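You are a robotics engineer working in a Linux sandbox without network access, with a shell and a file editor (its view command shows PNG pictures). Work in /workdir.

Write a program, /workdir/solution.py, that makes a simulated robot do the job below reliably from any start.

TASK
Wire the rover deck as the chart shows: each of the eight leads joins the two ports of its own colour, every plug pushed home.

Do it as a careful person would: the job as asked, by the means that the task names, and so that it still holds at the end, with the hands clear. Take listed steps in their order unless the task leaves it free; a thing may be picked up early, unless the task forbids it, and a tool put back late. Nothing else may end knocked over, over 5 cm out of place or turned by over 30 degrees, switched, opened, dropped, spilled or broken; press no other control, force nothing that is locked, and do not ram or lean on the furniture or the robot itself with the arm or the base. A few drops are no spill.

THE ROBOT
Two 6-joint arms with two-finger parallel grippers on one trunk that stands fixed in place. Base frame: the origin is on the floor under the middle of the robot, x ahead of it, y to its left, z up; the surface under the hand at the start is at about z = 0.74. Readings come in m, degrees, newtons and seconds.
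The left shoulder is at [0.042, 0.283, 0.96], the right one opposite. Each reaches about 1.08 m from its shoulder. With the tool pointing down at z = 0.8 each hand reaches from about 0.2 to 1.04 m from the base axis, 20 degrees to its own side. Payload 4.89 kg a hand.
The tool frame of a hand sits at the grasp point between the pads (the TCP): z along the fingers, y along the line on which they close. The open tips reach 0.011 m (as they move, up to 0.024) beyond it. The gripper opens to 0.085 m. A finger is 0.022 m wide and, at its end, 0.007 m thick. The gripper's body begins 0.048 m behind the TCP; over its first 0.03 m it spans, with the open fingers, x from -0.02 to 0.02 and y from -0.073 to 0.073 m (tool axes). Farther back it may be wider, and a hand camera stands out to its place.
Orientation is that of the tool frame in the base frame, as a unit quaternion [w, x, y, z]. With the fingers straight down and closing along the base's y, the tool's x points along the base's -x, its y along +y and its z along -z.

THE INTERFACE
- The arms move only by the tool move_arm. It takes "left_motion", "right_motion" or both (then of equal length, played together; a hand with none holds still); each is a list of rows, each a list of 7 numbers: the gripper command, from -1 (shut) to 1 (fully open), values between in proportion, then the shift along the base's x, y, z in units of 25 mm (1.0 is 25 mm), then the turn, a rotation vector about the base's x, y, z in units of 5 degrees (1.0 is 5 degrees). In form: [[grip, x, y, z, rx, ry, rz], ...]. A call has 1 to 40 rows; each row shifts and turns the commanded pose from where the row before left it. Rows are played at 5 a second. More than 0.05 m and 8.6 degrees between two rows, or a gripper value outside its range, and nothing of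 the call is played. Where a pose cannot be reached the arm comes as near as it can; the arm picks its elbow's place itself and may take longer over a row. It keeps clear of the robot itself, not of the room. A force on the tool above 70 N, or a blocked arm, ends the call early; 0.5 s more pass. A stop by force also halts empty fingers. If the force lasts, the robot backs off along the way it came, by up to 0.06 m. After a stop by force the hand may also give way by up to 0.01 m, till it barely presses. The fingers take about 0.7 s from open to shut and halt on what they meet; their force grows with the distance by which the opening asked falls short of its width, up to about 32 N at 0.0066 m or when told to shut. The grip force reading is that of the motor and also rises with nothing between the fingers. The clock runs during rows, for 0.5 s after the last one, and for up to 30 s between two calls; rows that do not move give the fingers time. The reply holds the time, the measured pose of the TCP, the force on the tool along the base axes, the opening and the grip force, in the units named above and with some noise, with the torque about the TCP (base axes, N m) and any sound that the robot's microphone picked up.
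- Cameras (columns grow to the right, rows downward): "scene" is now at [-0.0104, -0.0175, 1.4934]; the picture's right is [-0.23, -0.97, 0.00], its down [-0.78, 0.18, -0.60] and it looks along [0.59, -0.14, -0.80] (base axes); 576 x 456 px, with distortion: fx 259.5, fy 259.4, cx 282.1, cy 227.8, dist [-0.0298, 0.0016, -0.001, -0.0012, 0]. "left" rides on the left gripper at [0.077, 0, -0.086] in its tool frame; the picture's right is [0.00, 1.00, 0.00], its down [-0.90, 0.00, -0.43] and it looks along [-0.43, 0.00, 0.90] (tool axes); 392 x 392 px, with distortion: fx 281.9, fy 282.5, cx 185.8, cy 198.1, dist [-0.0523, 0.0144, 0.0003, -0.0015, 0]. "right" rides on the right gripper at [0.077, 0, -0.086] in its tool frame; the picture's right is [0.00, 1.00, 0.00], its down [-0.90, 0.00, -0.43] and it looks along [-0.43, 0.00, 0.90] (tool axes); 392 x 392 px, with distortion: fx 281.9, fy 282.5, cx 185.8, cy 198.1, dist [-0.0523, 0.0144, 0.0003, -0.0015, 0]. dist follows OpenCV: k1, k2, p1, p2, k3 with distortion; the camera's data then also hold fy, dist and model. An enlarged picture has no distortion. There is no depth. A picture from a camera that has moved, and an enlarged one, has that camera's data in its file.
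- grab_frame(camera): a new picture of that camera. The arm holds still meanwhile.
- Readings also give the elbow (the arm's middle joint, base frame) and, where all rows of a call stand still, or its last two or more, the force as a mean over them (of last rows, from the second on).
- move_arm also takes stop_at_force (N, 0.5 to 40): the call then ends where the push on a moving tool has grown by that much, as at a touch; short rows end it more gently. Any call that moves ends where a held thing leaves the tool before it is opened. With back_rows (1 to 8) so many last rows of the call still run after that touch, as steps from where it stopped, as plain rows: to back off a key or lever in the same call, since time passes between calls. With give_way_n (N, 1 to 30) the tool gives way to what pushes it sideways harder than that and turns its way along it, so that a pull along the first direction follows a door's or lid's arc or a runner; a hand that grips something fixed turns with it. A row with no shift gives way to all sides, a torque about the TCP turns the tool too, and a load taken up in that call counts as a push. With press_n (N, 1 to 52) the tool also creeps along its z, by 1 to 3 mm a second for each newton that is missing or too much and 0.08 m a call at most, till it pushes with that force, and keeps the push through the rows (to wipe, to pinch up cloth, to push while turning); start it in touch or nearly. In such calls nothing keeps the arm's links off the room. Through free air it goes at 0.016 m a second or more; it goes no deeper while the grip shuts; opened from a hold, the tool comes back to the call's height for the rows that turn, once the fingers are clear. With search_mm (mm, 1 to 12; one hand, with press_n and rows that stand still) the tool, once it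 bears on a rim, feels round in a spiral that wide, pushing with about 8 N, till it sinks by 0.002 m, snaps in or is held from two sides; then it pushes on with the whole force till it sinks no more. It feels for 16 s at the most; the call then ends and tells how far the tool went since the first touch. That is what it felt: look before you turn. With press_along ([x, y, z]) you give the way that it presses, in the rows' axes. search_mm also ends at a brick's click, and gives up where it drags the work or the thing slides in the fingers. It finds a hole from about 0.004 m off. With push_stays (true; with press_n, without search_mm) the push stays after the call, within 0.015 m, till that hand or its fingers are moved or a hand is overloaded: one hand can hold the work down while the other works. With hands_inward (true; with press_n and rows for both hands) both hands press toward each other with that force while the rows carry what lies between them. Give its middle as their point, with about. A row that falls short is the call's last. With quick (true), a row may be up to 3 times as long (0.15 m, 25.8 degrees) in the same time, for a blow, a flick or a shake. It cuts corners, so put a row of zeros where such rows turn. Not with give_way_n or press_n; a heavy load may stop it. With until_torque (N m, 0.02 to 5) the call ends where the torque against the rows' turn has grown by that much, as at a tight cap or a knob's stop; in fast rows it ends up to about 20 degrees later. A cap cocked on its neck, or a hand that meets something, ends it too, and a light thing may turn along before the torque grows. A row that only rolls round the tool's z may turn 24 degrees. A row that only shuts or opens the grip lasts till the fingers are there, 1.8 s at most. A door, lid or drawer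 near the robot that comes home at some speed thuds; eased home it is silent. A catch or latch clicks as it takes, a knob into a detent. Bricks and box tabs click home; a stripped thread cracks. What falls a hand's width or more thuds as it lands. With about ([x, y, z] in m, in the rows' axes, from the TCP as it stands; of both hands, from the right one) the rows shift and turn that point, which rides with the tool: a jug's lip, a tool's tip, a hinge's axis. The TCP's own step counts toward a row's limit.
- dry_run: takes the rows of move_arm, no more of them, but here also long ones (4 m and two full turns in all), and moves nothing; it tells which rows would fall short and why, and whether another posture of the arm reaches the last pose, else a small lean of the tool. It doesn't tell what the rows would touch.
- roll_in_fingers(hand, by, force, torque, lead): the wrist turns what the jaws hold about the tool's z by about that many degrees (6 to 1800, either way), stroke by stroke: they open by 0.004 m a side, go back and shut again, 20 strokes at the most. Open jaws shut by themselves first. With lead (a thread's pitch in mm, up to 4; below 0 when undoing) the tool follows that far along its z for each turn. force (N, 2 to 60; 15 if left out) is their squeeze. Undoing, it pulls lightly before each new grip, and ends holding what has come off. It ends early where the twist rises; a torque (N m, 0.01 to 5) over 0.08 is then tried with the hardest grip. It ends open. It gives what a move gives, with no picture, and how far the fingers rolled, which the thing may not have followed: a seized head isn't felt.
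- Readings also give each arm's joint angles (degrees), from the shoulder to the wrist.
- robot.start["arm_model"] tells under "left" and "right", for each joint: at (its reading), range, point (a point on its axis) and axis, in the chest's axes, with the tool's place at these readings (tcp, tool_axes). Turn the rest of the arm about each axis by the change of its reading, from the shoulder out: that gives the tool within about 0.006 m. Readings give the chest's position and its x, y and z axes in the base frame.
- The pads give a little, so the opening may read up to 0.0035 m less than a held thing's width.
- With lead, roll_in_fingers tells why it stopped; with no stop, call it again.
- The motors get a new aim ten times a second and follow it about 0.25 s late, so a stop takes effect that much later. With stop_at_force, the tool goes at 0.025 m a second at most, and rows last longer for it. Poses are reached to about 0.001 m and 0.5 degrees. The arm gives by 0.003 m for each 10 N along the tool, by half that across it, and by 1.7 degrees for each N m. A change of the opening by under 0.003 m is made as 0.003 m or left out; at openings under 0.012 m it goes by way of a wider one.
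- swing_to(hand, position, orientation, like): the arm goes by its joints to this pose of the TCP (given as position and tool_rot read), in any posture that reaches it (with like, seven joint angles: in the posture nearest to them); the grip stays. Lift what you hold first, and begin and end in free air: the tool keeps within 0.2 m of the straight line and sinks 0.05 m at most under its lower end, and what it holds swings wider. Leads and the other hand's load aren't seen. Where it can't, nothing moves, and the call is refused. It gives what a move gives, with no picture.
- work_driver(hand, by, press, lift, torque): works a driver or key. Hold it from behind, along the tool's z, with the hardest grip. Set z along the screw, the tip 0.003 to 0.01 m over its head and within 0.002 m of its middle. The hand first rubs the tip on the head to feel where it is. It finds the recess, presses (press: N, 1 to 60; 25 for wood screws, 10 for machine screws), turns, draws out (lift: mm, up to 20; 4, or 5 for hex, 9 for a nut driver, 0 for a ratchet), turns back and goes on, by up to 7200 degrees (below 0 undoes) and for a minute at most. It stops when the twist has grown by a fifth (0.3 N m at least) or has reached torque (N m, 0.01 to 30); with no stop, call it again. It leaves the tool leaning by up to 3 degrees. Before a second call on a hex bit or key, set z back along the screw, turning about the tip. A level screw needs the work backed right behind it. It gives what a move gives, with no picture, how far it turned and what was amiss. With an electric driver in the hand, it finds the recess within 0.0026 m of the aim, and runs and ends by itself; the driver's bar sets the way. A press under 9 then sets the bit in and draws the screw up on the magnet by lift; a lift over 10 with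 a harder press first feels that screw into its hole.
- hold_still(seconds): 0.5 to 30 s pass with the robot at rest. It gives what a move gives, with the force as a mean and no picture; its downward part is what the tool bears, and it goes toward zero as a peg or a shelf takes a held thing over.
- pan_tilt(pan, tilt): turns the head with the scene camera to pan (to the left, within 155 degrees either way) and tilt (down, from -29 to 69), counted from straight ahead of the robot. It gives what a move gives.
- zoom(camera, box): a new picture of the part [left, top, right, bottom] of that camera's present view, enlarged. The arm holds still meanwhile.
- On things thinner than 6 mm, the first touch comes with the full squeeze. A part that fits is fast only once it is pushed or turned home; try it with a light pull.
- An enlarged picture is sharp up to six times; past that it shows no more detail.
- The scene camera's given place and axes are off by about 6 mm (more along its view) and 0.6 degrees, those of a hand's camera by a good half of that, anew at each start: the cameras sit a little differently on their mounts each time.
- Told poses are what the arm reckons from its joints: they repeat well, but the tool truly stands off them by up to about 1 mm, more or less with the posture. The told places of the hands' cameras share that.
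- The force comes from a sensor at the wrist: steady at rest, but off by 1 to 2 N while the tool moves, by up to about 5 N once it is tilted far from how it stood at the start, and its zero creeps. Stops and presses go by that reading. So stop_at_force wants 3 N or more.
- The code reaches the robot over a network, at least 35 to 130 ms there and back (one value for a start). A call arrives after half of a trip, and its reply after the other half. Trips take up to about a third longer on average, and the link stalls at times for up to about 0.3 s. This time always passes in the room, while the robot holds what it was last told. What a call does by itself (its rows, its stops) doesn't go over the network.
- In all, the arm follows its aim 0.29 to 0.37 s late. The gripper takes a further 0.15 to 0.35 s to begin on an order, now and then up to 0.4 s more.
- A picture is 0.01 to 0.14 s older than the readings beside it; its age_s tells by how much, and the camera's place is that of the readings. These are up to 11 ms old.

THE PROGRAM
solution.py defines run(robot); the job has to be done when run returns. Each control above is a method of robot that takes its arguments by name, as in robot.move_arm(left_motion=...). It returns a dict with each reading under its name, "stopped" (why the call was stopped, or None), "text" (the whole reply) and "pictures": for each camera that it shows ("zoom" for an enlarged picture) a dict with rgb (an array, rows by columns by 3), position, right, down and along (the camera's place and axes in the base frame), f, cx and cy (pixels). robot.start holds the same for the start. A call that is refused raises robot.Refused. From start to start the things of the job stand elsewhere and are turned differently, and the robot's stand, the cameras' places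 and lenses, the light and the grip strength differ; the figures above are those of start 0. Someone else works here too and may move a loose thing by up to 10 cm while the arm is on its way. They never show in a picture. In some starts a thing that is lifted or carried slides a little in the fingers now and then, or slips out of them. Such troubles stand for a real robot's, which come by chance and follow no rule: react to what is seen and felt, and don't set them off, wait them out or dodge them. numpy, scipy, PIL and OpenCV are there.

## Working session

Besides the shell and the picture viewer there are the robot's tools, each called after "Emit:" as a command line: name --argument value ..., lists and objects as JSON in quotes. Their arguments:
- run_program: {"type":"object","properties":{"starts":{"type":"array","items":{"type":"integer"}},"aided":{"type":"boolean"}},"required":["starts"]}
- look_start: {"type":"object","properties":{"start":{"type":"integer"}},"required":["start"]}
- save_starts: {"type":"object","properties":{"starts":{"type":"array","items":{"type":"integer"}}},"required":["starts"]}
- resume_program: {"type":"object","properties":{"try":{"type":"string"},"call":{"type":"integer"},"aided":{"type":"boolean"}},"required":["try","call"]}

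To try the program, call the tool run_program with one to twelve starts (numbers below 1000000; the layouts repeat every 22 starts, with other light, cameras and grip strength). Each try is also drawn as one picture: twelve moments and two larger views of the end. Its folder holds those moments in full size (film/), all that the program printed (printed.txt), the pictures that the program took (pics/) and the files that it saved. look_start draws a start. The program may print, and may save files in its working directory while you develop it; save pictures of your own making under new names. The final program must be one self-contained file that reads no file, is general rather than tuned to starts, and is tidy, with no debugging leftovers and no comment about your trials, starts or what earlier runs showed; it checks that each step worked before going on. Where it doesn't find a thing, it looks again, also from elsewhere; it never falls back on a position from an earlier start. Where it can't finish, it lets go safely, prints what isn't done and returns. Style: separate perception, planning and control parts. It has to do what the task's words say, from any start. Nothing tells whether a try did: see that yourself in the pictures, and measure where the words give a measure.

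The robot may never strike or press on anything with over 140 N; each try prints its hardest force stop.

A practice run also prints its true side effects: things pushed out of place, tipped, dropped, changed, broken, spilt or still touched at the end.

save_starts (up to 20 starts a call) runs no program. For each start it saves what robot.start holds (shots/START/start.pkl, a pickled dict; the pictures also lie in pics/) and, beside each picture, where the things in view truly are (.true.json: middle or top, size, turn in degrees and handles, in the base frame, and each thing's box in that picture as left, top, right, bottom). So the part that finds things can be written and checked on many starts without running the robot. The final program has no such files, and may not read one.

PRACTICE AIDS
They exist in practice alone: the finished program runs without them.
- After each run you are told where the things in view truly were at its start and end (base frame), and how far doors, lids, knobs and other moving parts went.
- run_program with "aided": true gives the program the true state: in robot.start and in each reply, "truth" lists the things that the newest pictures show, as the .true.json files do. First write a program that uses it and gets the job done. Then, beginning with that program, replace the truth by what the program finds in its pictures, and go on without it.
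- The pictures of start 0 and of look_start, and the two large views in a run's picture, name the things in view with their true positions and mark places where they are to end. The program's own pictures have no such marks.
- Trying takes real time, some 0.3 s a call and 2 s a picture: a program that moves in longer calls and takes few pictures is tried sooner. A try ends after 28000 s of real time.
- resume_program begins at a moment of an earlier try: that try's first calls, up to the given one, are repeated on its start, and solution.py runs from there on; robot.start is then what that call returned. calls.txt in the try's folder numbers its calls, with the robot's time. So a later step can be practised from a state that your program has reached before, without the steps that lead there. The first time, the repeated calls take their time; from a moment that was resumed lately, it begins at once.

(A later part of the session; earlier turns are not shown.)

```bash
cd /workdir && cat src/p3_planning.py
```

```text
# ======================================================================================
# Planning
# ======================================================================================

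OUTWARD = {"left": 1.0, "right": -1.0}
FINGERTIP = 24 * MM * Z             # in the tool's frame, with the fingers nearly shut
PAD_HALF = 11 * MM
RELEASE = 8 * MM                    # how far the fingers open to let a plug go
LEAST_STRETCH = 0.158               # from the shoulder to the forearm's end
BEST_SLANT = 43                     # between the tool and a held plug
TIPPING_COST = 8
ARCH_TOP = 180                      # of a finished lead, in millimetres over the table
TRAIL = 0.145                       # how far from its port a lead's free plug comes to rest


def arm_posture(side, tool):
    """The heading of the arm's plane, the wrist's roll and the arm's stretch at a tool pose."""
    wrist = tool.p - 0.242 * tool.axis - np.array([0.06, 0.42 * OUTWARD[side], 0.96])
    offset = np.degrees(np.arcsin(min(1.0, 0.134 / np.hypot(*wrist[:2]))))
    plane = heading(wrist) + OUTWARD[side] * offset
    across = turn(Z, plane) @ Y
    link = unit(np.cross(across, tool.axis))
    roll = np.degrees(np.arctan2(link @ tool.R[:, 1], link @ tool.R[:, 0]))
    forearm_end = wrist + 0.1 * link
    return plane, roll, np.linalg.norm(forearm_end - (forearm_end @ across) * across)


def reachable(side, *tools):
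    postures = [arm_posture(side, tool) for tool in tools]
    return all(abs(roll) < 171 and LEAST_STRETCH < stretch < 0.79 for _, roll, stretch in postures)


def unfolded(side, tool):
    """The tool pose, moved ahead as far as it is too near the shoulder."""
    while arm_posture(side, tool)[2] < LEAST_STRETCH:
        tool = tool.shifted(2 * MM * X)
    return tool


def tool_angles(side, tool):
    """Yaw, lean and side lean of the tool, the yaw counted the way the wrist can get there."""
    yaw, lean, side_lean = Rotation.from_matrix(tool.R @ DOWN).as_euler("ZYX", degrees=True)
    plane, roll, _ = arm_posture(side, tool)
    return np.array([plane + roll + wrap(yaw - plane - roll), lean, side_lean])


def tool_axes(yaw, lean=0.0, side_lean=0.0):
    return Rotation.from_euler("ZYX", [yaw, lean, side_lean], degrees=True).as_matrix() @ DOWN


def tool_at(place, axes, point=FINGERTIP):
    """The tool pose with those axes that has a point of its own frame at that place."""
    return Pose(place - axes @ point, axes)


def plan_path(side, poses, stride, turn_stride, easing):
    """Tool poses that take the fingertips straight from pose to pose, in steps as asked.

    Each step is spread over easing steps, which keeps a hanging lead from swinging.
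    """
    corners = [np.r_[pose(FINGERTIP), tool_angles(side, pose)] for pose in poses]
    states = [corners[0]] * easing
    for start, goal in zip(corners, corners[1:]):
        yaw, lean, side_lean = np.abs(goal - start)[3:]
        count = max(np.linalg.norm((goal - start)[:3]) / stride,
                    np.hypot(yaw + side_lean, lean) / turn_stride, 1)
        states += list(np.linspace(start, goal, int(np.ceil(count)) + 1)[1:])
    states += [corners[-1]] * (easing - 1)
    path = []
    for first in range(1, len(states) - easing + 1):
        state = np.mean(states[first:first + easing], 0)
        path.append(unfolded(side, tool_at(state[:3], tool_axes(*state[3:]))))
    return path


def viewpoint(mount, target, distance, yaw=0.0, slant=0.0, side_slant=0.0):
    """The tool pose from which the hand's camera looks at a target, slant off the vertical."""
    axes = tool_axes(yaw, 25.5 + slant, side_slant)
    return Pose(target - distance * (axes @ mount.axis) - axes @ mount.p, axes)


def shell(x, y, z, step):
    """Points on the faces of a box, each followed by the area that it stands for."""
    axes = [np.linspace(low, high, int(np.ceil((high - low) / step)) + 1) for low, high in (x, y, z)]
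    points = grid(*axes)
    points = points[np.any((points == points.min(0)) | (points == points.max(0)), 1)]
    return np.c_[points, np.full(len(points), step ** 2)]


def finger_boxes(opening):
    """The pad and the back of the finger on the tool's +y side, as ranges in millimetres."""
    half = opening / 2 / MM
    return [((-11, 11), (half, half + 7), (-14, 24)),
            ((-8, 8), (half + 7, half + 13), (-20, 17.5))]


@lru_cache(maxsize=None)
def hand_surface(opening):
    """Points on the hand and the wrist (tool's frame) and their areas in square centimetres."""
    half = opening / 2 / MM
    one_side = np.concatenate([shell(*box, 2.5) for box in finger_boxes(opening)] + [
        shell((-21, 21), (0, half + 17), (-66, -13), 6),
        shell((-15, 15), (half, half + 25), (-30, -15), 6),
        shell((-15, 15), (half, half + 35), (-45, -25), 7),
        shell((-15, 15), (half, half + 47), (-58, -39), 7),
        shell((-21, 21), (0, half + 59), (-90, -50), 8)])
    drums = [np.c_[ring(radius, 24, z), np.full(24, 100)]
             for radius, levels in ((41, range(-148, -77, 10)), (52, range(-300, -150, 12)))
             for z in levels]
    points = np.concatenate([one_side, one_side * [1, -1, 1, 1], *drums,
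                             shell((35, 99), (-17, 17), (-115, -82), 8),
                             shell((-58, -35), (-25, 25), (-132, -83), 8)])
    return points[:, :3] * MM, points[:, 3] / 100


class Terrain:
    """Heights over the table: of what must not be touched, and of what is better avoided."""
    CORNER = np.array([-400, -700])
    SIZE = np.array([950, 1400])

    def __init__(self, deck, seated, litter, margin):
        self.deck = deck
        self.floor = np.zeros(self.SIZE, np.float32)
        for *area, top in (PLATE, *MODULES):
            self.raise_to(self.floor, area, top)
        slope = CHART_SLOPE * np.arange(CHART[1] - CHART[0] + 1)
        self.raise_to(self.floor, CHART[:4], np.minimum(slope, CHART[4])[:, None])
        self.solid = self.floor.copy()
        np.maximum.at(self.solid, self.cells(litter), litter[:, 2] / MM)
        for colour, index in seated:
            x, y, z = PORTS[colour][index]
            for half, height in ((9, 26), (5, 39)):
                self.raise_to(self.solid, (x - half, x + half, y - half, y + half), z + height)
        self.widened = np.maximum(self.solid, ndimage.maximum_filter(self.floor, 2 * margin + 1))
        self.soft = np.full(self.SIZE, 70, np.float32)
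        self.part(self.soft, FREE_TABLE)[:] = 0
        self.soft = np.maximum(self.soft, ndimage.maximum_filter(self.solid, 9))
        for colour in PORTS:
            if {(colour, 0), (colour, 1)} <= set(seated):
                ends = [(np.array(place[:2]) - self.CORNER)[::-1].tolist() for place in PORTS[colour]]
                cv2.line(self.soft, *ends, ARCH_TOP, 30)

    def part(self, heights, area):
        low, high = np.array(area[::2]) - self.CORNER, np.array(area[1::2]) - self.CORNER + 1
        return heights[low[0]:high[0], low[1]:high[1]]

    def raise_to(self, heights, area, top):
        part = self.part(heights, area)
        np.maximum(part, top, out=part, casting="unsafe")

    def cells(self, local):
        cells = np.clip(local[..., :2] / MM - self.CORNER + 0.5, 0, self.SIZE - 1).astype(int)
        return cells[..., 0], cells[..., 1]

    def ground(self, points):
        """The height over the table of what is solid under those points."""
        return self.solid[self.cells(self.deck.inv(points))] * MM

    def has_room_for(self, plug):
        """Whether a plug can be there at all, rather than in the deck or in the chart."""
        local = self.deck.inv(plug.p)
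        return local[2] / MM > self.floor[self.cells(local)] + 1.5

    def crowding(self, tool, opening, wary=True):
        """A cost for the hand's nearness to things, infinite where it would touch them."""
        points, areas = hand_surface(round(opening, 3))
        local = (self.deck.inv @ tool)(points)
        cells, heights = self.cells(local), local[:, 2] / MM
        if np.any(heights < (self.widened if wary else self.solid)[cells]):
            return np.inf
        return float(np.sqrt(areas[heights < self.soft[cells]].sum()))


def cheapest(options):
    """Of pairs of a cost and a plan, the one that costs least; its plan is None if none works."""
    return min(((cost, plan) for cost, plan in options if np.isfinite(cost)),
               key=lambda option: option[0], default=(np.inf, None))


def grip_span(kind, held):
    return kind.span(held.R[1])


def slant_of(held):
    """The angle from the tool's axis to the held plug's, toward the hand's camera."""
    return np.degrees(np.arctan2(held.axis[0], held.axis[2]))


def held_pose(slant, depth, roll):
    """A plug between the pads, their corners 3 mm short of its face and depth past its axis."""
    axes = turn(Y, slant)
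    along, under = axes[:, 2], -axes[:, 0]
    middle = (((FINGERTIP + PAD_HALF * X) @ along - BODY_HALF + 3 * MM) * along
              + ((FINGERTIP - PAD_HALF * X) @ under - depth) * under)
    return Pose(middle, axes @ turn(Z, roll))


def tipped(held):
    """How a held plug is likely to sit once it has been tipped over an edge."""
    return held.turned(turn(Y, BEST_SLANT - slant_of(held)), held.p).shifted(2 * MM * X)


def plan_trail(side, terrain, port, tried):
    """The heading from a port along which the lead's free end is best laid down."""
    def cost(direction):
        way = toward(direction)
        spot = port + TRAIL * way
        x, y, _ = terrain.deck.inv(spot) / MM
        if not FREE_TABLE[0] + 45 < x < CHART[0] - 60 or y * OUTWARD[side] < -50:
            return np.inf
        lane = port + np.arange(0.025, TRAIL, 0.005)[:, None, None] * way + ring(5 * MM, 4)
        overhead = terrain.soft[terrain.cells(terrain.deck.inv(lane))]
        around = np.concatenate([ring(radius * MM, 16) for radius in range(4, 45, 5)])
        return (terrain.ground(spot + around).mean() / MM + 100 * np.mean(overhead > 80)
                + abs(wrap(direction - 90 * OUTWARD[side])) / 30
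                + sum(20 * (abs(wrap(direction - old)) < 15) for old in tried))

    return cheapest((cost(direction), direction) for direction in range(0, 360, 5))[1]


@dataclass(frozen=True, eq=False)
class Target:
    """A port, the heading along which the cable is to leave it, and if its far end is loose."""
    port: np.ndarray
    cable_heading: float
    trailing: bool


def plan_insertion(side, terrain, kind, held, target):
    """The cost and the tool pose that seat a held plug, the hand leaning away from the cable."""
    def option(yaw):
        tool = Pose(target.port + BODY_HALF * Z, terrain.deck.R @ tool_axes(yaw)) @ held.inv
        if not reachable(side, tool, tool.shifted(0.03 * Z)):
            return np.inf, None
        from_cable = abs(wrap(heading(-tool.axis) - target.cable_heading))
        return (terrain.crowding(tool, grip_span(kind, held) + RELEASE, wary=False)
                + 8 * ramp(from_cable, 90, 30)
                + (4 if target.trailing else 1) * ramp(from_cable, 180, 90)
                + (arm_posture(side, tool)[1] / 90) ** 2), tool

    return cheapest(map(option, range(0, 360, 180 if kind.flat else 15)))


def plan_approach(terrain, held, opening, seat, trail):
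    """Tool poses that set a hanging lead's free end down beside the deck and draw it inward.

    The cable keeps some of its bend away from the hand, so the plug is tilted against that.
    """
    way, lean, port = toward(trail), toward(heading(-seat.axis)), seat(held.p)
    tilt = 30 * way + 18 * (lean - (lean @ way) * way)
    tool = seat.turned(turn(np.cross(Z, unit(tilt)), np.linalg.norm(tilt)), port)
    runs = np.arange(0.05, 0.15, 0.01)
    run = max(runs[terrain.ground(port + runs[:, None] * way) > 0.02], default=runs[0])
    heights = np.arange(0.03, 0.15, 0.01)
    low = next((height for height in heights if all(
        np.isfinite(terrain.crowding(tool.shifted(out * way + (height - 0.012) * Z), opening))
        for out in np.arange(0, run / 2, 0.01))), heights[-1])
    return [tool.shifted(out * way + height * Z) for out, height in (
        (run + 0.02, 0.17), (run, max(low, 0.1)), (run / 2, low + 0.01), (0.008, low))]


@dataclass(frozen=True)
class Grasp:
    tool: Pose
    held: Pose
    opening: float

    @property
    def up(self):
        """The steepest way up that keeps what lies between the pads clear of them."""
        across = self.tool.R[:, 1]
        return unit(Z - (Z @ across) * across)

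    def backed_off(self, distance):
        """The tool on its way in: from above, or along its axis where the cable is above."""
        forward = (self.tool @ self.held).axis
        return self.tool.shifted(distance * max(self.up, -self.tool.axis, key=forward.dot))


def plan_grasp(side, terrain, kind, plug, target):
    """The cost and the grasp by which a plug is best taken to be put into a port."""
    @lru_cache(maxsize=None)
    def seating_cost(slant, face):
        held = held_pose(slant, 6 * MM, face)
        return min(plan_insertion(side, terrain, kind, held, target)[0], 50)

    def later_cost(slant, face):
        return (min(seating_cost(slant, face), seating_cost(BEST_SLANT, face) + TIPPING_COST)
                - min(seating_cost(BEST_SLANT, 0), 15))

    def option(face, skew, slant, depth, gap):
        held = held_pose(slant, depth * MM, face + skew)
        grasp = Grasp(plug @ held.inv, held, grip_span(kind, held) + 2 * gap * MM)
        steepness = -grasp.tool.axis[2]
        cost = terrain.crowding(grasp.tool, grasp.opening) if steepness > 0.5 else np.inf
        if np.isinf(cost):
            return cost, None
        way_in = [grasp.backed_off(distance) for distance in (0.012, 0.03, 0.06)]
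        if (not reachable(side, grasp.tool, way_in[-1])
                or np.isinf(sum(terrain.crowding(pose, grasp.opening) for pose in way_in))):
            return np.inf, None
        cost += (later_cost(slant + 3, face % 180 * kind.flat) + min(abs(slant - BEST_SLANT) / 8, 3)
                 + max(slant - 90, 0) / 5 + abs(skew) / 4 + abs(depth - 7) / 4
                 + 2 * max(3 - depth, 0) + 12 / gap ** 2 + 2 * (1 - steepness))
        return cost, grasp

    skews = (0, -8, 8) if kind.flat else (0, -15, 15, -30, 30)
    depths = (8, kind.thickness / 2 / MM - 1.2, 1.5)
    return cheapest(option(*choice) for choice in product(
        (0, 90, 180, 270), skews, (35, 40, 45, 50, 55, 62, 75, 90, 105), depths, (6, 4, 2.5)))


def plan_tipping(side, terrain, held, opening, here, anchor):
    """Two tool poses: going from one to the other, the deck's edge lifts the plug's sleeve."""
    x_low, x_high, y_low, y_high, top = PLATE
    places = [((x, y, top), np.sign(y) * 90) for x in range(x_low + 16, x_high - 15, 10)
              for y in (y_low, y_high)]
    places += [((x_low, y, top), 180) for y in range(y_low + 15, y_high - 14, 10)]

    def option(place, outward, lean):
        edge = terrain.deck(np.array(place) * MM)
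        axes = terrain.deck.R @ tool_axes(outward - 180, lean)
        start, end = (Pose(edge - axes @ [-PAD_HALF - 3 * MM, 0, held.p[2] + dz], axes)
                      for dz in (16 * MM, -22 * MM))
        if (anchor is not None and np.linalg.norm(edge - anchor) > 0.15
                or not reachable(side, start, end)):
            return np.inf, None
        return (terrain.crowding(end, opening) + 20 * np.linalg.norm(edge - here) - lean / 10
                + (arm_posture(side, end)[1] / 120) ** 2), (start, end)

    return cheapest(option(*place, lean) for place in places for lean in (8, 16, 25))[1]


def plan_slide(side, terrain, kind, plug):
    """Two tool poses: going from one to the other, the shut fingertips draw a plug clear."""
    top = plug.p + kind.span(plug.R[2]) / 2 * Z
    around = np.concatenate([ring(radius * MM, 16) for radius in range(5, 50, 5)])

    def room(shift):
        x, y, _ = terrain.deck.inv(plug.p + shift) / MM
        if x < FREE_TABLE[0] + 15 or abs(y) > FREE_TABLE[3] - 25:
            return np.inf
        return (sum(terrain.ground(plug.p + share * shift + around).mean() for share in (0.5, 1))
                / MM + 0.3 * (shift @ plug.axis < 0))

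    shifts = [length * toward(heading(plug.axis) + off)
              for off in (-140, -40, 40, 140, 180) for length in (0.035, 0.055)]
    shift = cheapest((room(shift), shift) for shift in shifts)[1]

    def option(yaw, offset):
        axes = tool_axes(heading(plug.axis) + yaw)
        start = Pose(top - axes @ (FINGERTIP + offset * MM * X), axes)
        poses = start, start.shifted(shift)
        if not reachable(side, *poses):
            return np.inf, None
        return (sum(terrain.crowding(pose.shifted(1 * MM * Z), 0.0) for pose in poses)
                + abs(offset) / 7 + (arm_posture(side, start)[1] / 120) ** 2), poses

    if shift is None or abs(plug.axis[2]) > 0.35:
        return None
    return cheapest(option(*choice) for choice in product(range(0, 360, 45), (0, -7, 7)))[1]


def plan_showing(side, terrain, held, opening, spots, cable_heading, eye):
    """Tool poses that show the held plug's side to the camera at eye, the best first."""
    options = []
    for spot, yaw, side_lean in product(spots, range(0, 360, 15), (-35, -22, 22, 35)):
        axes = tool_axes(yaw, 0, side_lean)
        tool = Pose(spot - axes @ held.p, axes)
        off_side = 90 - abs(angle_between(eye - spot, axes[:, 1]) - 90)
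        if off_side < 35 and reachable(side, tool):
            options.append((terrain.crowding(tool, opening) + off_side / 8
                            + abs(wrap(yaw - cable_heading)) / 20, tool))
    return [tool for cost, tool in sorted(options, key=lambda o: o[0]) if np.isfinite(cost)]


def plan_round(side, deck, anchor, start, goal):
    """Tool poses, nearly upright, that lead the fingertips round the front of a seated plug."""
    ends = [deck.inv(pose(FINGERTIP)) - deck.inv(anchor) for pose in (start, goal)]
    first, last = (np.array([heading(end) % 360, np.hypot(*end[:2]), end[2],
                             tool_angles(side, pose)[0]]) for end, pose in zip(ends, (start, goal)))
    if abs(last[0] - first[0]) > 225:
        last[0] = first[0] + wrap(last[0] - first[0])
    count = int(abs(last[0] - first[0]) / 40) + 1
    poses = []
    for share in np.arange(1, count) / count:
        direction, radius, height, yaw = first + share * (last - first)
        poses.append(tool_at(anchor + radius * deck.R @ toward(direction) + height * Z,
                             tool_axes(yaw, -10)))
    return poses + [goal]
```

```bash
cd /workdir && cat src/p4_control.py src/p5_job.py
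```

```text
# ======================================================================================
# Control
# ======================================================================================

FULL_OPENING = 0.085
ROWS_PER_SECOND = 5
STILL = np.zeros(6)
TRAVEL_Z = TABLE_Z + 0.21


class Trouble(Exception):
    """A step did not work."""


class Camera:
    """One of the robot's cameras, with what has been learnt about its mount and its colours."""

    def __init__(self, robot, name):
        self.robot, self.name = robot, name
        self.whole = View(robot.grab_frame(camera=name)["pictures"][name])
        self.mount_error = np.zeros(6)
        self.gains = np.ones(3)

    def view(self, box=None):
        height, width = self.whole.raw.shape[:2]
        box = [0, 0, width, height] if box is None else [int(round(edge)) for edge in box]
        return self.corrected(self.robot.zoom(camera=self.name, box=box)["pictures"]["zoom"])

    def corrected(self, picture):
        return View(picture, self.mount_error, self.gains)

    def close_view(self, local_point, radius):
        """An enlarged view of what lies within radius of a point in the camera's frame."""
        size = np.array(self.whole.raw.shape[1::-1])
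        depth = max(local_point[2], 0.03)
        half = np.clip(radius * self.whole.f / depth, size.min() / 12, size.min() / 2)
        middle = np.clip(self.whole.centre + self.whole.f * local_point[:2] / depth,
                         half, size - half)
        return self.view(np.r_[middle - half, middle + half])


class Arm:
    """One arm with its gripper and its camera."""

    def __init__(self, robot, side):
        self.robot, self.side = robot, side
        self.reading = robot.hold_still(seconds=0.5)
        self.camera = Camera(robot, side)
        self.mount = self.pose.inv @ self.camera.whole.told
        self.opening = FULL_OPENING
        self.sounds = ""
        self.deck = None                # the deck's pose as this arm reckons it

    @property
    def pose(self):
        w, x, y, z = self.reading[f"{self.side}_tool_rot"]
        return Pose(np.array(self.reading[f"{self.side}_position"], float),
                    Rotation.from_quat([x, y, z, w]).as_matrix())

    @property
    def width(self):
        return self.reading[f"{self.side}_gripper_width"]

    @property
    def holding(self):
        return self.opening == 0 and self.width > 2 * MM

    @property
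    def force(self):
        return np.array(self.reading[f"{self.side}_wrist_force"], float)

    def look_at(self, point, radius):
        eye = (self.pose @ self.mount).nudged(self.camera.mount_error)
        return self.camera.close_view(eye.inv(point), radius)

    def tool_in(self, view):
        """Where the tool stood when that view was taken."""
        return view.told @ self.mount.inv

    def play(self, steps, **options):
        """Plays steps (shift, rotation vector in degrees); returns why it stopped, or None."""
        grip = float(np.clip(2 * self.opening / FULL_OPENING - 1, -1, 1))
        rows = [[grip, *map(float, step[:3] / 0.025), *map(float, step[3:] / 5)] for step in steps]
        for first in range(0, len(rows), 40):
            self.reading = self.robot.move_arm(
                **{f"{self.side}_motion": rows[first:first + 40]}, **options)
            self.sounds += str(self.reading.get("heard") or "")
            trace_move(self, len(rows), options)
            if self.reading["stopped"]:
                break
        return self.reading["stopped"]

    def move(self, *goals, speed=0.2, turn_speed=40.0, easing=1, settle=0, **options):
        """Goes through the goals; returns why it stopped early, or None."""
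        poses = [self.pose] + plan_path(self.side, [self.pose, *goals], speed / ROWS_PER_SECOND,
                                        turn_speed / ROWS_PER_SECOND, easing)
        steps = [np.r_[b.p - a.p, np.degrees(Rotation.from_matrix(b.R @ a.R.T).as_rotvec())]
                 for a, b in zip(poses, poses[1:])]
        return self.play(steps + [STILL] * settle, **options)

    def go(self, *goals, **options):
        """Goes through free air and checks that the hand got there with what it held."""
        was_holding = self.holding
        stopped = self.move(*goals, **options)
        if was_holding and not self.holding:
            raise Trouble("the plug slipped out of the fingers")
        if stopped or np.linalg.norm(self.pose.p - unfolded(self.side, goals[-1]).p) > 0.01:
            raise Trouble(f"the {self.side} hand did not arrive: {stopped or 'out of reach'}")

    def travel(self, *goals, **options):
        """Goes to the goals by way of a height that clears everything on the table."""
        ends = [self.pose, goals[0]]
        lifts = [TRAVEL_Z - pose(FINGERTIP)[2] for pose in ends]
        self.go(*[pose.shifted(lift * Z) for pose, lift in zip(ends, lifts) if lift > 0.01],
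                *goals, **options)

    def heard(self, sound):
        """Whether the microphone has picked that sound up since the last time of asking."""
        found = sound in self.sounds
        self.sounds = self.sounds.replace(sound, "")
        return found

    def grip(self, opening):
        self.opening = opening
        self.play([STILL] * 2)


# ======================================================================================
# The job
# ======================================================================================

ROUNDS = 3
TRIES_PER_ROUND = 6                 # for one lead
HANG_HEIGHT = 0.27                  # of a held plug whose lead hangs clear of the table
CARRY_HEIGHT = 0.125                # of a held plug whose lead is plugged in at its other end
EASY_GRASP, HARD_GRASP = 6, 13      # costs
NO_LITTER = np.zeros((0, 3))


class Job:
    def __init__(self, robot):
        self.robot = robot
        self.scene = Camera(robot, "scene")
        self.arms = {side: Arm(robot, side) for side in OUTWARD}
        self.arm = None
        self.rough_deck = self.overview = None
        self.seated = {}                # for each filled port, the grasp that filled it
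        self.litter = NO_LITTER
        self.trails = {colour: [] for colour in PORTS}
        self.margin = 2

    @property
    def deck(self):
        return self.arm.deck

    def terrain(self):
        return Terrain(self.deck, self.seated, self.litter, self.margin)

    def port(self, colour, index):
        return self.deck(port_place(colour, index))

    def open_ports(self, colour):
        return [index for index in (0, 1) if (colour, index) not in self.seated]

    def anchor(self, colour):
        """The port that holds one end of a lead, or None."""
        held = [index for index in (0, 1) if (colour, index) in self.seated]
        return self.port(colour, held[0]) if held else None

    def target(self, colour):
        """Where the lead's next plug goes."""
        anchor, port = self.anchor(colour), self.port(colour, self.open_ports(colour)[0])
        if anchor is not None:
            return Target(port, heading(anchor - port), False)
        trail = plan_trail(self.arm.side, self.terrain(), port, self.trails[colour])
        return Target(port, trail, True)

    # ---- finding things ----

    def park(self, arm):
        arm.travel(Pose(np.array([0.4, 0.52 * OUTWARD[arm.side], 1.08]), DOWN))

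    def find_deck(self):
        for arm in self.arms.values():
            self.park(arm)
            arm.deck = None
        self.arm = None
        table = grid(np.arange(0.35, 0.8, 0.02), np.arange(-0.45, 0.4, 0.02), [TABLE_Z])
        for gaze in (None, (0, 52), (-25, 48), (25, 48)):
            if gaze:
                self.robot.pan_tilt(pan=gaze[0], tilt=gaze[1])
                self.scene = Camera(self.robot, "scene")
            self.scene.gains = grey_gains(self.scene.whole, table)
            self.rough_deck, share = search_deck(self.scene.view())
            trace("deck", self.rough_deck.p / MM, share)
            if share > 0.35:
                middle = self.scene.whole.told.inv(self.rough_deck(DECK_MIDDLE))
                self.overview = self.scene.close_view(middle, 0.2)
                keep("scene", self.overview)
                return
        raise Trouble("the deck is not in view")

    def calibrate(self, arm):
        """Learns where the deck is for this arm and how the arm's camera sits."""
        outward = OUTWARD[arm.side]
        target = self.rough_deck(DECK_MIDDLE + 0.03 * outward * Y)
        pictures = []
        for yaw, slant in ((60 * outward, -5), (0, -25), (-65 * outward, -15)):
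            arm.travel(viewpoint(arm.mount, target, 0.32, yaw, slant), settle=1)
            pictures.append(arm.camera.view().picture)
        arm.camera.gains = grey_gains(View(pictures[1]), table_around(self.rough_deck))
        views = [arm.camera.corrected(picture) for picture in pictures]
        keep("cal", views[1])
        fit = fit_deck(views, self.rough_deck, 4 * MM, 30 * MM)
        if fit is None:
            raise Trouble("the deck's ports do not show from the hand")
        arm.deck, arm.camera.mount_error = fit

    def use(self, side):
        """Makes that arm the working one, with the other out of its way."""
        arm = self.arms[side]
        if arm is self.arm:
            return
        if self.arm:
            self.park(self.arm)
        self.arm = arm
        if arm.deck is None:
            self.calibrate(arm)
        fit = fit_deck([self.overview], arm.deck, 6 * MM, 0.01 * MM)
        if fit:
            self.scene.mount_error = fit[1]

    def views_of(self, target, distance, radius, slants):
        """Close views of a target, one for each pair of slants, from poses within reach."""
        arm, views = self.arm, []
        for slant, side_slant in slants:
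            poses = [viewpoint(arm.mount, target, distance + farther, 0, slant + more, side_slant)
                     for farther in (0, 0.05) for more in (0, -10, 10, -20, -30)]
            pose = next((pose for pose in poses if reachable(arm.side, pose)), None)
            if pose is not None:
                arm.travel(pose, settle=1)
                views.append(arm.look_at(target, radius))
        return views

    def litter_in(self, views, colour, centre, radius):
        others = [other for other in PORTS if other != colour and self.open_ports(other)]
        return find_litter(views, self.deck, others, centre, radius)

    def inspect(self, colour, near):
        """Looks closely at a place; returns the pose of the lead's plug there, or None."""
        kind, outward = KINDS[colour], OUTWARD[self.arm.side]
        known = lookalikes(self.deck, colour, self.seated)
        self.arm.opening = FULL_OPENING
        views = self.views_of(near, 0.33, 0.05, ((-5, 10 * outward), (-5, -16 * outward)))
        plug, quality = locate_plug(
            kind, near, [PlugEvidence(view, colour, near, known) for view in views])
        trace("located", colour, plug and plug_str(plug, self.deck), quality)
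        for view in views: keep("close%d" % views.index(view), view, plug=plug, colour=colour, near=near, seated=set(self.seated), deck=self.deck)
        if quality < 0.58 or not self.terrain().has_room_for(plug):
            return None
        far = self.litter[np.abs(self.litter - self.deck.inv(plug.p))[:, :2].max(1) > 0.035]
        self.litter = np.r_[far, self.litter_in(views, colour, plug.p, 0.035)]
        if lies_flat(kind, plug):
            return Pose(np.r_[plug.p[:2], self.deck.p[2] + kind.thickness / 2],
                        lying(heading(plug.axis)))
        return plug

    def loose_plugs(self, colour):
        """Yields the lead's loose plugs as it finds them, looking at ever more places."""
        kind, anchor, outward = KINDS[colour], self.anchor(colour), OUTWARD[self.arm.side]
        known = lookalikes(self.deck, colour, self.seated)
        if anchor is None:
            areas = [(self.deck([x, y * outward, 0]), 0.25)
                     for x, y in ((0.1, 0.28), (0.08, 0.05), (0.2, 0.42), (0.1, -0.25))]
        else:
            areas = [(anchor + TRAIL * toward(trail) - 0.04 * Z, 0.13)
                     for trail in self.trails[colour][-1:]] + [(anchor, 0.25)]
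        seen = []
        self.arm.opening = FULL_OPENING
        for centre, radius in areas:
            views = self.views_of(centre, 0.36, radius, ((-3, -9 * outward), (-3, 9 * outward)))
            for view in views: keep("wide%d" % views.index(view), view, colour=colour, near=centre, seated=set(self.seated), deck=self.deck)
            self.litter = self.litter_in(views, colour, centre, radius)
            evidences = [PlugEvidence(view, colour, centre, known) for view in views]
            guesses = [guess for guess in spot_plugs(kind, centre, evidences, 8)
                       if anchor is None or np.linalg.norm(guess.p - anchor) < CABLE_LENGTH + 0.03]
            terrain = self.terrain()
            guesses.sort(key=lambda guess: not terrain.has_room_for(guess))
            best = sorted(guesses[:2], key=lambda guess: guess.axis[0] * (anchor is None))
            for guess in best + guesses[2:4]:
                if any(np.linalg.norm(guess.p - plug.p) < 15 * MM for plug in seen):
                    continue
                plug = self.inspect(colour, guess.p)
                if plug is not None:
                    seen.append(plug)
                    yield plug
                    if len(seen) == len(self.open_ports(colour)):
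                        return
            if seen:
                return

    def measure_held(self, colour, held):
        """Shows the held plug to the head's camera and returns how it sits in the fingers."""
        arm, kind, anchor = self.arm, KINDS[colour], self.anchor(colour)
        here = arm.pose(held.p)
        if anchor is None:
            outward = OUTWARD[arm.side]
            spots = [self.deck([x, 0.2 * outward, HANG_HEIGHT]) for x in (0.05, 0.12)]
            cable_heading = 90 * outward
        else:
            away = heading(here - anchor)
            spots = [np.r_[(anchor + 0.1 * toward(away + more))[:2], TABLE_Z + CARRY_HEIGHT + 0.01]
                     for more in (0, -25, 25)]
            cable_heading = away + 180
        eye = self.scene.whole.told.nudged(self.scene.mount_error)
        poses = plan_showing(arm.side, self.terrain(), held, arm.width, spots, cable_heading, eye.p)
        for pose in poses[:7:3]:
            arm.go(pose, speed=0.12, settle=2)
            own = arm.look_at(arm.pose(held.p), 0.036)
            tool = arm.tool_in(own)
            side = self.scene.close_view(eye.inv(tool(held.p)), 0.04)
            near_side = np.array([1, np.sign(tool.inv(eye.p)[1]), 1])
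            finger = [tool(grid(*[(low - 2, high + 2) for low, high in box]) * near_side * MM)
                      for box in finger_boxes(arm.width)]
            found, support = fit_held(kind, held, tool, PlugEvidence(own, colour, tool(held.p)),
                                      PlugEvidence(side, colour, tool(held.p), finger), 12 * MM, 36)
            trace("measured", held_str(held), "->", held_str(found), np.array(support))
            keep("mown", own, plug=tool @ found, colour=colour, tool=tool, held=held, width=arm.width)
            keep("mside", side, plug=tool @ found, colour=colour, tool=tool, held=held, width=arm.width)
            if min(support) > 0.1:
                return found
        raise Trouble("the held plug does not show")

    # ---- handling a plug ----

    def take(self, kind, grasp):
        """Shuts the fingers on a plug."""
        arm = self.arm
        arm.opening = grasp.opening
        arm.travel(grasp.backed_off(0.06), grasp.backed_off(0.03))
        arm.move(grasp.tool, speed=0.025, stop_at_force=6, settle=1)
        if np.linalg.norm(arm.pose.p - grasp.tool.p) > 4 * MM:
            self.margin += 2
            arm.move(grasp.backed_off(0.06), speed=0.1)
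            raise Trouble("the fingers met something above the plug")
        arm.grip(0)
        if not kind.thickness - 2 * MM < arm.width < grip_span(kind, grasp.held) + 3.5 * MM:
            arm.grip(grasp.opening)
            arm.move(grasp.backed_off(0.06), speed=0.1)
            raise Trouble("the fingers did not shut on the plug's body")

    def slide_clear(self, kind, plug):
        """Draws a lying plug to where there is more room; returns that place, or None."""
        arm = self.arm
        poses = plan_slide(arm.side, self.terrain(), kind, plug)
        if poses is None:
            return None
        start, end = poses
        trace("slide", (end.p - start.p) / MM)
        arm.grip(0)
        arm.travel(start.shifted(0.03 * Z))
        arm.move(start.shifted(5 * MM * Z), speed=0.025, stop_at_force=6)
        if arm.pose.p[2] < start.p[2] + 7 * MM:
            arm.move(start.shifted(-3 * MM * Z), speed=0.008, stop_at_force=3)
            arm.move(arm.pose.shifted(-1 * MM * Z), arm.pose.shifted(end.p - start.p - 1 * MM * Z),
                     speed=0.025, stop_at_force=25)
        keep("slid", arm.look_at(end(FINGERTIP), 0.05))
        arm.move(arm.pose.shifted(0.08 * Z))
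        return plug.p + 0.75 * (end.p - start.p)

    def tip_in_fingers(self, colour, held):
        """Turns the held plug toward the fingertips over the deck's edge."""
        arm, anchor = self.arm, self.anchor(colour)
        poses = plan_tipping(arm.side, self.terrain(), held, arm.width, arm.pose(held.p), anchor)
        if poses is None:
            raise Trouble("no edge is free to tip the plug on")
        start, end = poses
        trace("tipping", self.deck.inv(end.p) / MM)
        above = start.shifted((self.carrying_z(colour) - start(held.p)[2]) * Z)
        arm.go(above, start.shifted(0.01 * Z), speed=0.12)
        arm.move(start, end, speed=0.02, stop_at_force=35)
        arm.move(start.shifted(0.01 * start.R[:, 0]), speed=0.1)
        arm.go(above, speed=0.1)
        return tipped(held)

    def carrying_z(self, colour):
        return TABLE_Z + (HANG_HEIGHT if self.anchor(colour) is None else CARRY_HEIGHT)

    def lift(self, colour, grasp):
        """Lifts the gripped plug clear of the table and the deck."""
        arm, anchor = self.arm, self.anchor(colour)
        plug = grasp.tool @ grasp.held
        if anchor is None:
            x = self.deck.inv(plug.p - 0.12 * plug.axis)[0]
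            spot = self.deck([np.clip(x, 0.06, 0.13), 0.25 * OUTWARD[arm.side], 0])
        else:
            spot = anchor + 0.1 * toward(heading(plug.p - anchor))
        spot[2] = self.carrying_z(colour)
        rise = 0.06 if plug.axis[2] > -0.95 else spot[2] - plug.p[2]
        arm.go(grasp.tool.shifted(rise * grasp.up), grasp.tool.shifted(spot - plug.p), speed=0.12)

    def bring_over(self, colour, held, seat, target):
        """Carries the held plug to just above its port."""
        arm, hover = self.arm, seat.shifted((KINDS[colour].pin_length + 5 * MM) * Z)
        if target.trailing:
            poses = plan_approach(self.terrain(), held, arm.width, seat, target.cable_heading)
            trace("approach", [(self.deck.inv(pose(held.p)) / MM).round().tolist() for pose in poses])
            arm.go(tool_at(arm.pose(held.p), poses[0].R, held.p), poses[0], speed=0.1, easing=4)
            truth(self, colour)
            arm.go(*poses[1:], speed=0.05)
            truth(self, colour)
        else:
            above = seat.shifted((self.carrying_z(colour) - seat(held.p)[2]) * Z)
            arm.go(*plan_round(arm.side, self.deck, self.anchor(colour), arm.pose, above),
                   speed=0.12)
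        arm.go(hover.shifted(0.01 * Z), hover, speed=0.05, turn_speed=25, settle=1)

    def push_home(self, colour, held, seat):
        """Pushes the held plug into its port; returns whether it snapped in."""
        arm = self.arm
        arm.heard("snap")
        arm.play([STILL] * 2, press_n=16, press_along=[0, 0, -1], search_mm=5)
        trace("gap1", (arm.pose(held.p) - seat(held.p)) / MM, round(angle_between(arm.pose.axis, seat.axis)), arm.sounds)
        if arm.heard("snap"):
            return True
        if (arm.pose(held.p) - seat(held.p))[2] < KINDS[colour].pin_length - 3 * MM:
            arm.move(arm.pose.shifted(-0.02 * Z), speed=0.01, stop_at_force=26)
            trace("gap2", (arm.pose(held.p) - seat(held.p)) / MM, arm.sounds)
            if arm.heard("snap"):
                return True
        keep("stuck", arm.look_at(seat(held.p), 0.036), plug=arm.pose @ held, colour=colour)
        arm.go(arm.pose.shifted((self.carrying_z(colour) - arm.pose(held.p)[2]) * Z), speed=0.08)
        return False

    def let_go(self):
        arm = self.arm
        arm.grip(arm.width + RELEASE)
        back = arm.pose.shifted(-0.05 * arm.pose.axis)
        arm.move(back, back.shifted(0.05 * Z - 0.02 * back.axis), speed=0.1)

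    def put_down(self, colour):
        """Lays the held plug on a free part of the table."""
        arm, anchor, terrain = self.arm, self.anchor(colour), self.terrain()
        if anchor is None:
            lanes = [self.deck(grid(np.arange(-40, 240, 4), y + np.arange(-24, 25, 4), [0]) * MM)
                     for y in np.arange(235, 350, 10) * OUTWARD[arm.side]]
            middle = min(lanes, key=lambda lane: terrain.ground(lane).mean()).mean(0)
            direction = 180
            spot, above = middle - 0.1 * X, middle + 0.05 * X + HANG_HEIGHT * Z
        else:
            direction = plan_trail(arm.side, terrain, anchor, ())
            self.trails[colour].append(direction)
            spot = np.r_[(anchor + TRAIL * toward(direction))[:2], TABLE_Z]
            above = spot - 0.04 * toward(direction) + CARRY_HEIGHT * Z
        axes = tool_axes(direction - 180, 10)
        height = terrain.ground(spot + np.r_[ring(0.012, 8), ring(0.025, 24)]).max() + 0.018
        arm.move(tool_at(above, axes), tool_at(spot + height * Z, axes), speed=0.1)
        self.let_go()

    # ---- a lead ----

    def choose_grasp(self, colour):
        """The best grasp of a loose plug of the lead, or None; makes room for it if need be."""
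        kind, target, options = KINDS[colour], self.target(colour), []

        def option(plug):
            cost, grasp = plan_grasp(self.arm.side, self.terrain(), kind, plug, target)
            trace("grasp", cost, grasp and (held_str(grasp.held), round(grasp.opening / MM), tool_angles(self.arm.side, grasp.tool).round().tolist()))
            return cost, grasp, plug

        for plug in self.loose_plugs(colour):
            options.append(option(plug))
            if options[-1][0] < EASY_GRASP:
                break
        cost, grasp = cheapest(entry[:2] for entry in options)
        for _, _, plug in options:
            for _ in range(3):
                if cost < HARD_GRASP:
                    return grasp
                place = self.slide_clear(kind, plug)
                if place is None:
                    break
                plug = self.inspect(colour, place)
                if plug is None:
                    raise Trouble("the plug is not where it was slid to")
                cost, grasp, _ = option(plug)
        return grasp

    def pick_up(self, colour):
        """Takes a loose plug of the lead or, if that cannot be done, its seated plug."""
        kind = KINDS[colour]
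        grasp = self.choose_grasp(colour)
        if grasp is not None:
            self.take(kind, grasp)
        elif self.anchor(colour) is not None:
            port = (colour, 1 - self.open_ports(colour)[0])
            grasp = self.seated[port]
            trace("UNPLUG", port)
            self.take(kind, grasp)
            del self.seated[port]
        else:
            raise Trouble("no plug of the lead can be taken")
        self.lift(colour, grasp)
        return grasp

    def plug_in(self, colour):
        arm, kind = self.arm, KINDS[colour]
        trace("==== PLUG", colour, self.open_ports(colour), arm.reading["t"])
        grasp = self.pick_up(colour)
        held, certain = grasp.held, lies_flat(kind, grasp.tool @ grasp.held)
        target, terrain = self.target(colour), self.terrain()
        for _ in range(4):
            if not certain:
                held = self.measure_held(colour, held)
            certain = False
            (cost, seat), (cost_if_tipped, _) = (
                plan_insertion(arm.side, terrain, kind, pose, target)
                for pose in (held, tipped(held)))
            trace("insertion", cost, "cable", round(target.cable_heading), "lean", seat and round(heading(-seat.axis)))
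            if cost >= cost_if_tipped + TIPPING_COST and slant_of(held) > BEST_SLANT + 7:
                held = self.tip_in_fingers(colour, held)
                continue
            if seat is None:
                raise Trouble("the plug sits badly in the fingers")
            self.bring_over(colour, held, seat, target)
            if self.push_home(colour, held, seat):
                self.seated[colour, self.open_ports(colour)[0]] = Grasp(
                    seat, held, arm.width + RELEASE)
                if target.trailing:
                    self.trails[colour].append(target.cable_heading)
                self.let_go()
                return
        raise Trouble("the plug does not go in")

    def wire(self, colour):
        self.margin = 2
        for _ in range(TRIES_PER_ROUND):
            if not self.open_ports(colour):
                return
            self.use("left" if PORTS[colour][0][1] > 0 else "right")
            try:
                self.plug_in(colour)
            except Trouble as trouble:
                trace("TROUBLE", colour, trouble)
                if self.arm.holding:
                    self.put_down(colour)

    def check(self):
        self.arm.opening = FULL_OPENING
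        self.park(self.arm)
        view = self.scene.close_view(self.scene.whole.told.inv(self.deck(DECK_MIDDLE)), 0.2)
        keep("end", view, deck=self.deck, seated={k: ((g.tool @ g.held).p, (g.tool @ g.held).R) for k, g in self.seated.items()})

    def work(self):
        self.find_deck()
        for colour in PORTS:
            self.wire(colour)
        self.check()


def run(robot):
    job = Job(Counted(robot))
    try:
        job.work()
    finally:
        print("open:", [port for port in ALL_PORTS if port not in job.seated])
        dump()
```

```bash
cd /workdir && cat t_dbg.py; echo ------; cat t_plan.py; echo -----; cat show.py show2.py; ls runs | tail -30; ls runs/012_start2; cat src/e4.py
```

```text
import os,sys,re,glob
os.chdir('/workdir/tmp'); sys.path.insert(0,'/workdir')
from lib import *
def ik(side,tool):
    wrist = tool.p - 0.242 * tool.axis - np.array([0.06, 0.42 * OUTWARD[side], 0.96])
    plane,roll,st=arm_posture(side,tool); across=turn(Z,plane)@Y; link=unit(np.cross(across,tool.axis)); fe=wrist+0.1*link; f=toward(plane)
    q4=np.degrees(np.arccos(np.clip((st**2-.425**2-.392**2)/(2*.425*.392),-1,1)))
    q2=np.degrees(np.arctan2(fe@f,fe[2]))-np.degrees(np.arccos(np.clip((.425**2+st**2-.392**2)/(2*.425*st),-1,1)))
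    pitch=np.degrees(np.arctan2(-link[2],-link@f))
    return np.round([plane,q2,q4,q2+q4+pitch,np.degrees(np.arccos(tool.axis@across)),roll,st*1000]), np.round((wrist+[0.06,0.42*OUTWARD[side],0.96])*1000)
seen=set()
for f in sorted(glob.glob('/workdir/runs/012*/log.txt')):
    last=None
    for l in open(f):
        if ' mv ' in l: last=l
        if 'out of reach' in l:
            side='left' if ' mv l' in last else 'right'; v=re.findall(r'\[([^\]]*)\]',last)
            p=np.array(v[1].split(),float)*MM; a=np.array(v[2].split(),float); k=(side,tuple((p*30).round()))
            if k in seen: continue
            seen.add(k); print(f[18:26],v[0],side,p/MM,a,*ik(side,Pose(p,tool_axes(*a))))
------
import os,sys,pickle,time
os.chdir('/workdir/tmp'); sys.path.insert(0,'/workdir')
from lib import *
for dp in ((0.371,0.075),(0.378,-0.132),(0.582,-0.068))[:int(sys.argv[1])]:
    deck=Pose(np.r_[dp,0.74],np.eye(3)); seated=set(); print('deck',dp)
    for colour in PORTS:
        side='left' if PORTS[colour][0][1]>0 else 'right'; kind=KINDS[colour]
        for i in (0,1):
            t0=time.time(); T=Terrain(deck,seated,NO_LITTER,2); port=deck(port_place(colour,i))
            ch=plan_trail(side,T,port,()) if i==0 else heading(deck(port_place(colour,0))-port)
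            tg=Target(port,ch,i==0); out=[]
            for a,face in ((40,0),(50,0),(62,0))+(((45,90),) if kind.flat else ()):
                h=held_pose(a,5*MM,face)
                c,tool=plan_insertion(side,T,kind,h,tg); out.append('a%d: %.1f %s'%(a,c,tool and round(heading(-tool.axis))))
                if a==40 and i==0:
                    ps=plan_approach(T,h,kind.width,tool,ch); ap=[(deck.inv(p(h.p))/MM).round().astype(int).tolist() for p in ps[1::2]], [int(reachable(side,p)) for p in ps]
            if i==1:
                a0=deck(port_place(colour,0)); p=a0+0.145*toward(trail); p[2]=0.74+T.ground(p+0.02*toward(trail))+0.016
                c,g=plan_grasp(side,T,kind,Pose(p,lying(trail,35)@turn(Z,25)),tg); out.append('grasp %.1f %s'%(c,g and held_str(g.held)))
            else: trail=ch; out.append(ap)
            print(colour,i,round(ch),*out,'%.1fs'%(time.time()-t0),sep=' | '); seated.add((colour,i))
-----
import sys,pickle,cv2,glob,re,os
os.chdir('/workdir/tmp'); sys.path.insert(0,'/workdir')
from mont import mont
from lib import *
def load(run): return pickle.load(open(glob.glob(f'/workdir/runs/{run}*/saved.pkl')[0],'rb'))
def mkview(e):
    v=View(e,gains=e['gains']); v.pose=Pose(*e['pose']); return v
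def draw(n,e,plug=None):
    im=e['rgb'][...,::-1].copy()
    plug=plug or (Pose(*e['plug']) if e.get('plug') is not None else None)
    if plug is not None:
        v=mkview(e); pts,_=outline(plug_parts(KINDS[e['colour']]),plug,v)
        for u in v.project(plug(np.r_[pts,[KINDS[e['colour']].tip]])): cv2.circle(im,(int(u[0]*8),int(u[1]*8)),8,(255,255,0),-1,cv2.LINE_AA,3)
    cv2.putText(im,n,(5,22),0,0.75,(0,0,0),4); cv2.putText(im,n,(5,22),0,0.75,(0,255,255),2); return im
if __name__=='__main__':
    d=load(sys.argv[1]); pat=sys.argv[4] if len(sys.argv)>4 else ''
    lo,hi=(int(sys.argv[5]),int(sys.argv[6])) if len(sys.argv)>5 else (0,1e9)
    ims=[draw(n,d[n]) for n in d if re.search(pat,n) and lo<=int(n.split('_')[0])<=hi]
    cv2.imwrite('/workdir/tmp/m.png',mont(ims,int(sys.argv[2]),int(sys.argv[3])))
import sys
from show import *
# usage: cols height run:regex ...
ims=[]
for spec in sys.argv[3:]:
    run,pat=spec.split(':',1); d=load(run)
    ims+=[draw(n,d[n]) for n in d if re.search(pat,n)]
cv2.imwrite('/workdir/tmp/m.png',mont(ims,int(sys.argv[1]),int(sys.argv[2])))
002_start1
003_start0
004_start0
005_start0
006_start0
007_start8
008_start8
010_start30
011_start2
011_start30
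012_start1
012_start2
012_start30
012_start4
013_start2
014_start4
015_start2
calls.txt
film
film.png
log.txt
pics
printed.txt
saved.pkl
solution.py
def run(robot):
    try: exp(Counted(robot))
    finally: dump()
def exp(robot):
    side = 'right'
    arm = Arm(robot, side); arm.opening = 0; hover = arm.pose
    held = held_pose(45, 5 * MM, 0); f0 = arm.force
    def rep(name):
        trace(name, (arm.pose(held.p) - hover(held.p)) / MM, 'rot', round(angle_between(arm.pose.axis, hover.axis), 1), 'F', arm.force - f0, 'T', np.array(arm.reading[side + '_torque']), 'grip', arm.reading[side + '_grip_force'], arm.sounds); s = arm.sounds; arm.sounds = ''; return 'snap' in s
    def back():
        arm.move(arm.pose.shifted(0.012 * Z), speed=0.02); arm.move(hover, speed=0.02); arm.move(hover, speed=0.02); rep(' back')
    tip = hover(held(FLAT.tip))
    for name, n, rot, shift in (('plain14', 14, np.eye(3), 0 * X), ('pitch+6', 26, turn(Y, 6), 1.5 * MM * X), ('pitch-6', 26, turn(Y, -6), -1.5 * MM * Y), ('yaw5', 26, turn(Z, 5), 0 * X)):
        arm.move(hover.turned(rot, tip).shifted(shift), speed=0.02)
        about = [float(v) for v in arm.pose(held(FLAT.tip)) - arm.pose.p]
        arm.play([STILL] * 2, press_n=n, press_along=[0, 0, -1], search_mm=5, about=about); rep(name); trace(tool_angles(side, arm.pose), arm.reading['t']); back()
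```

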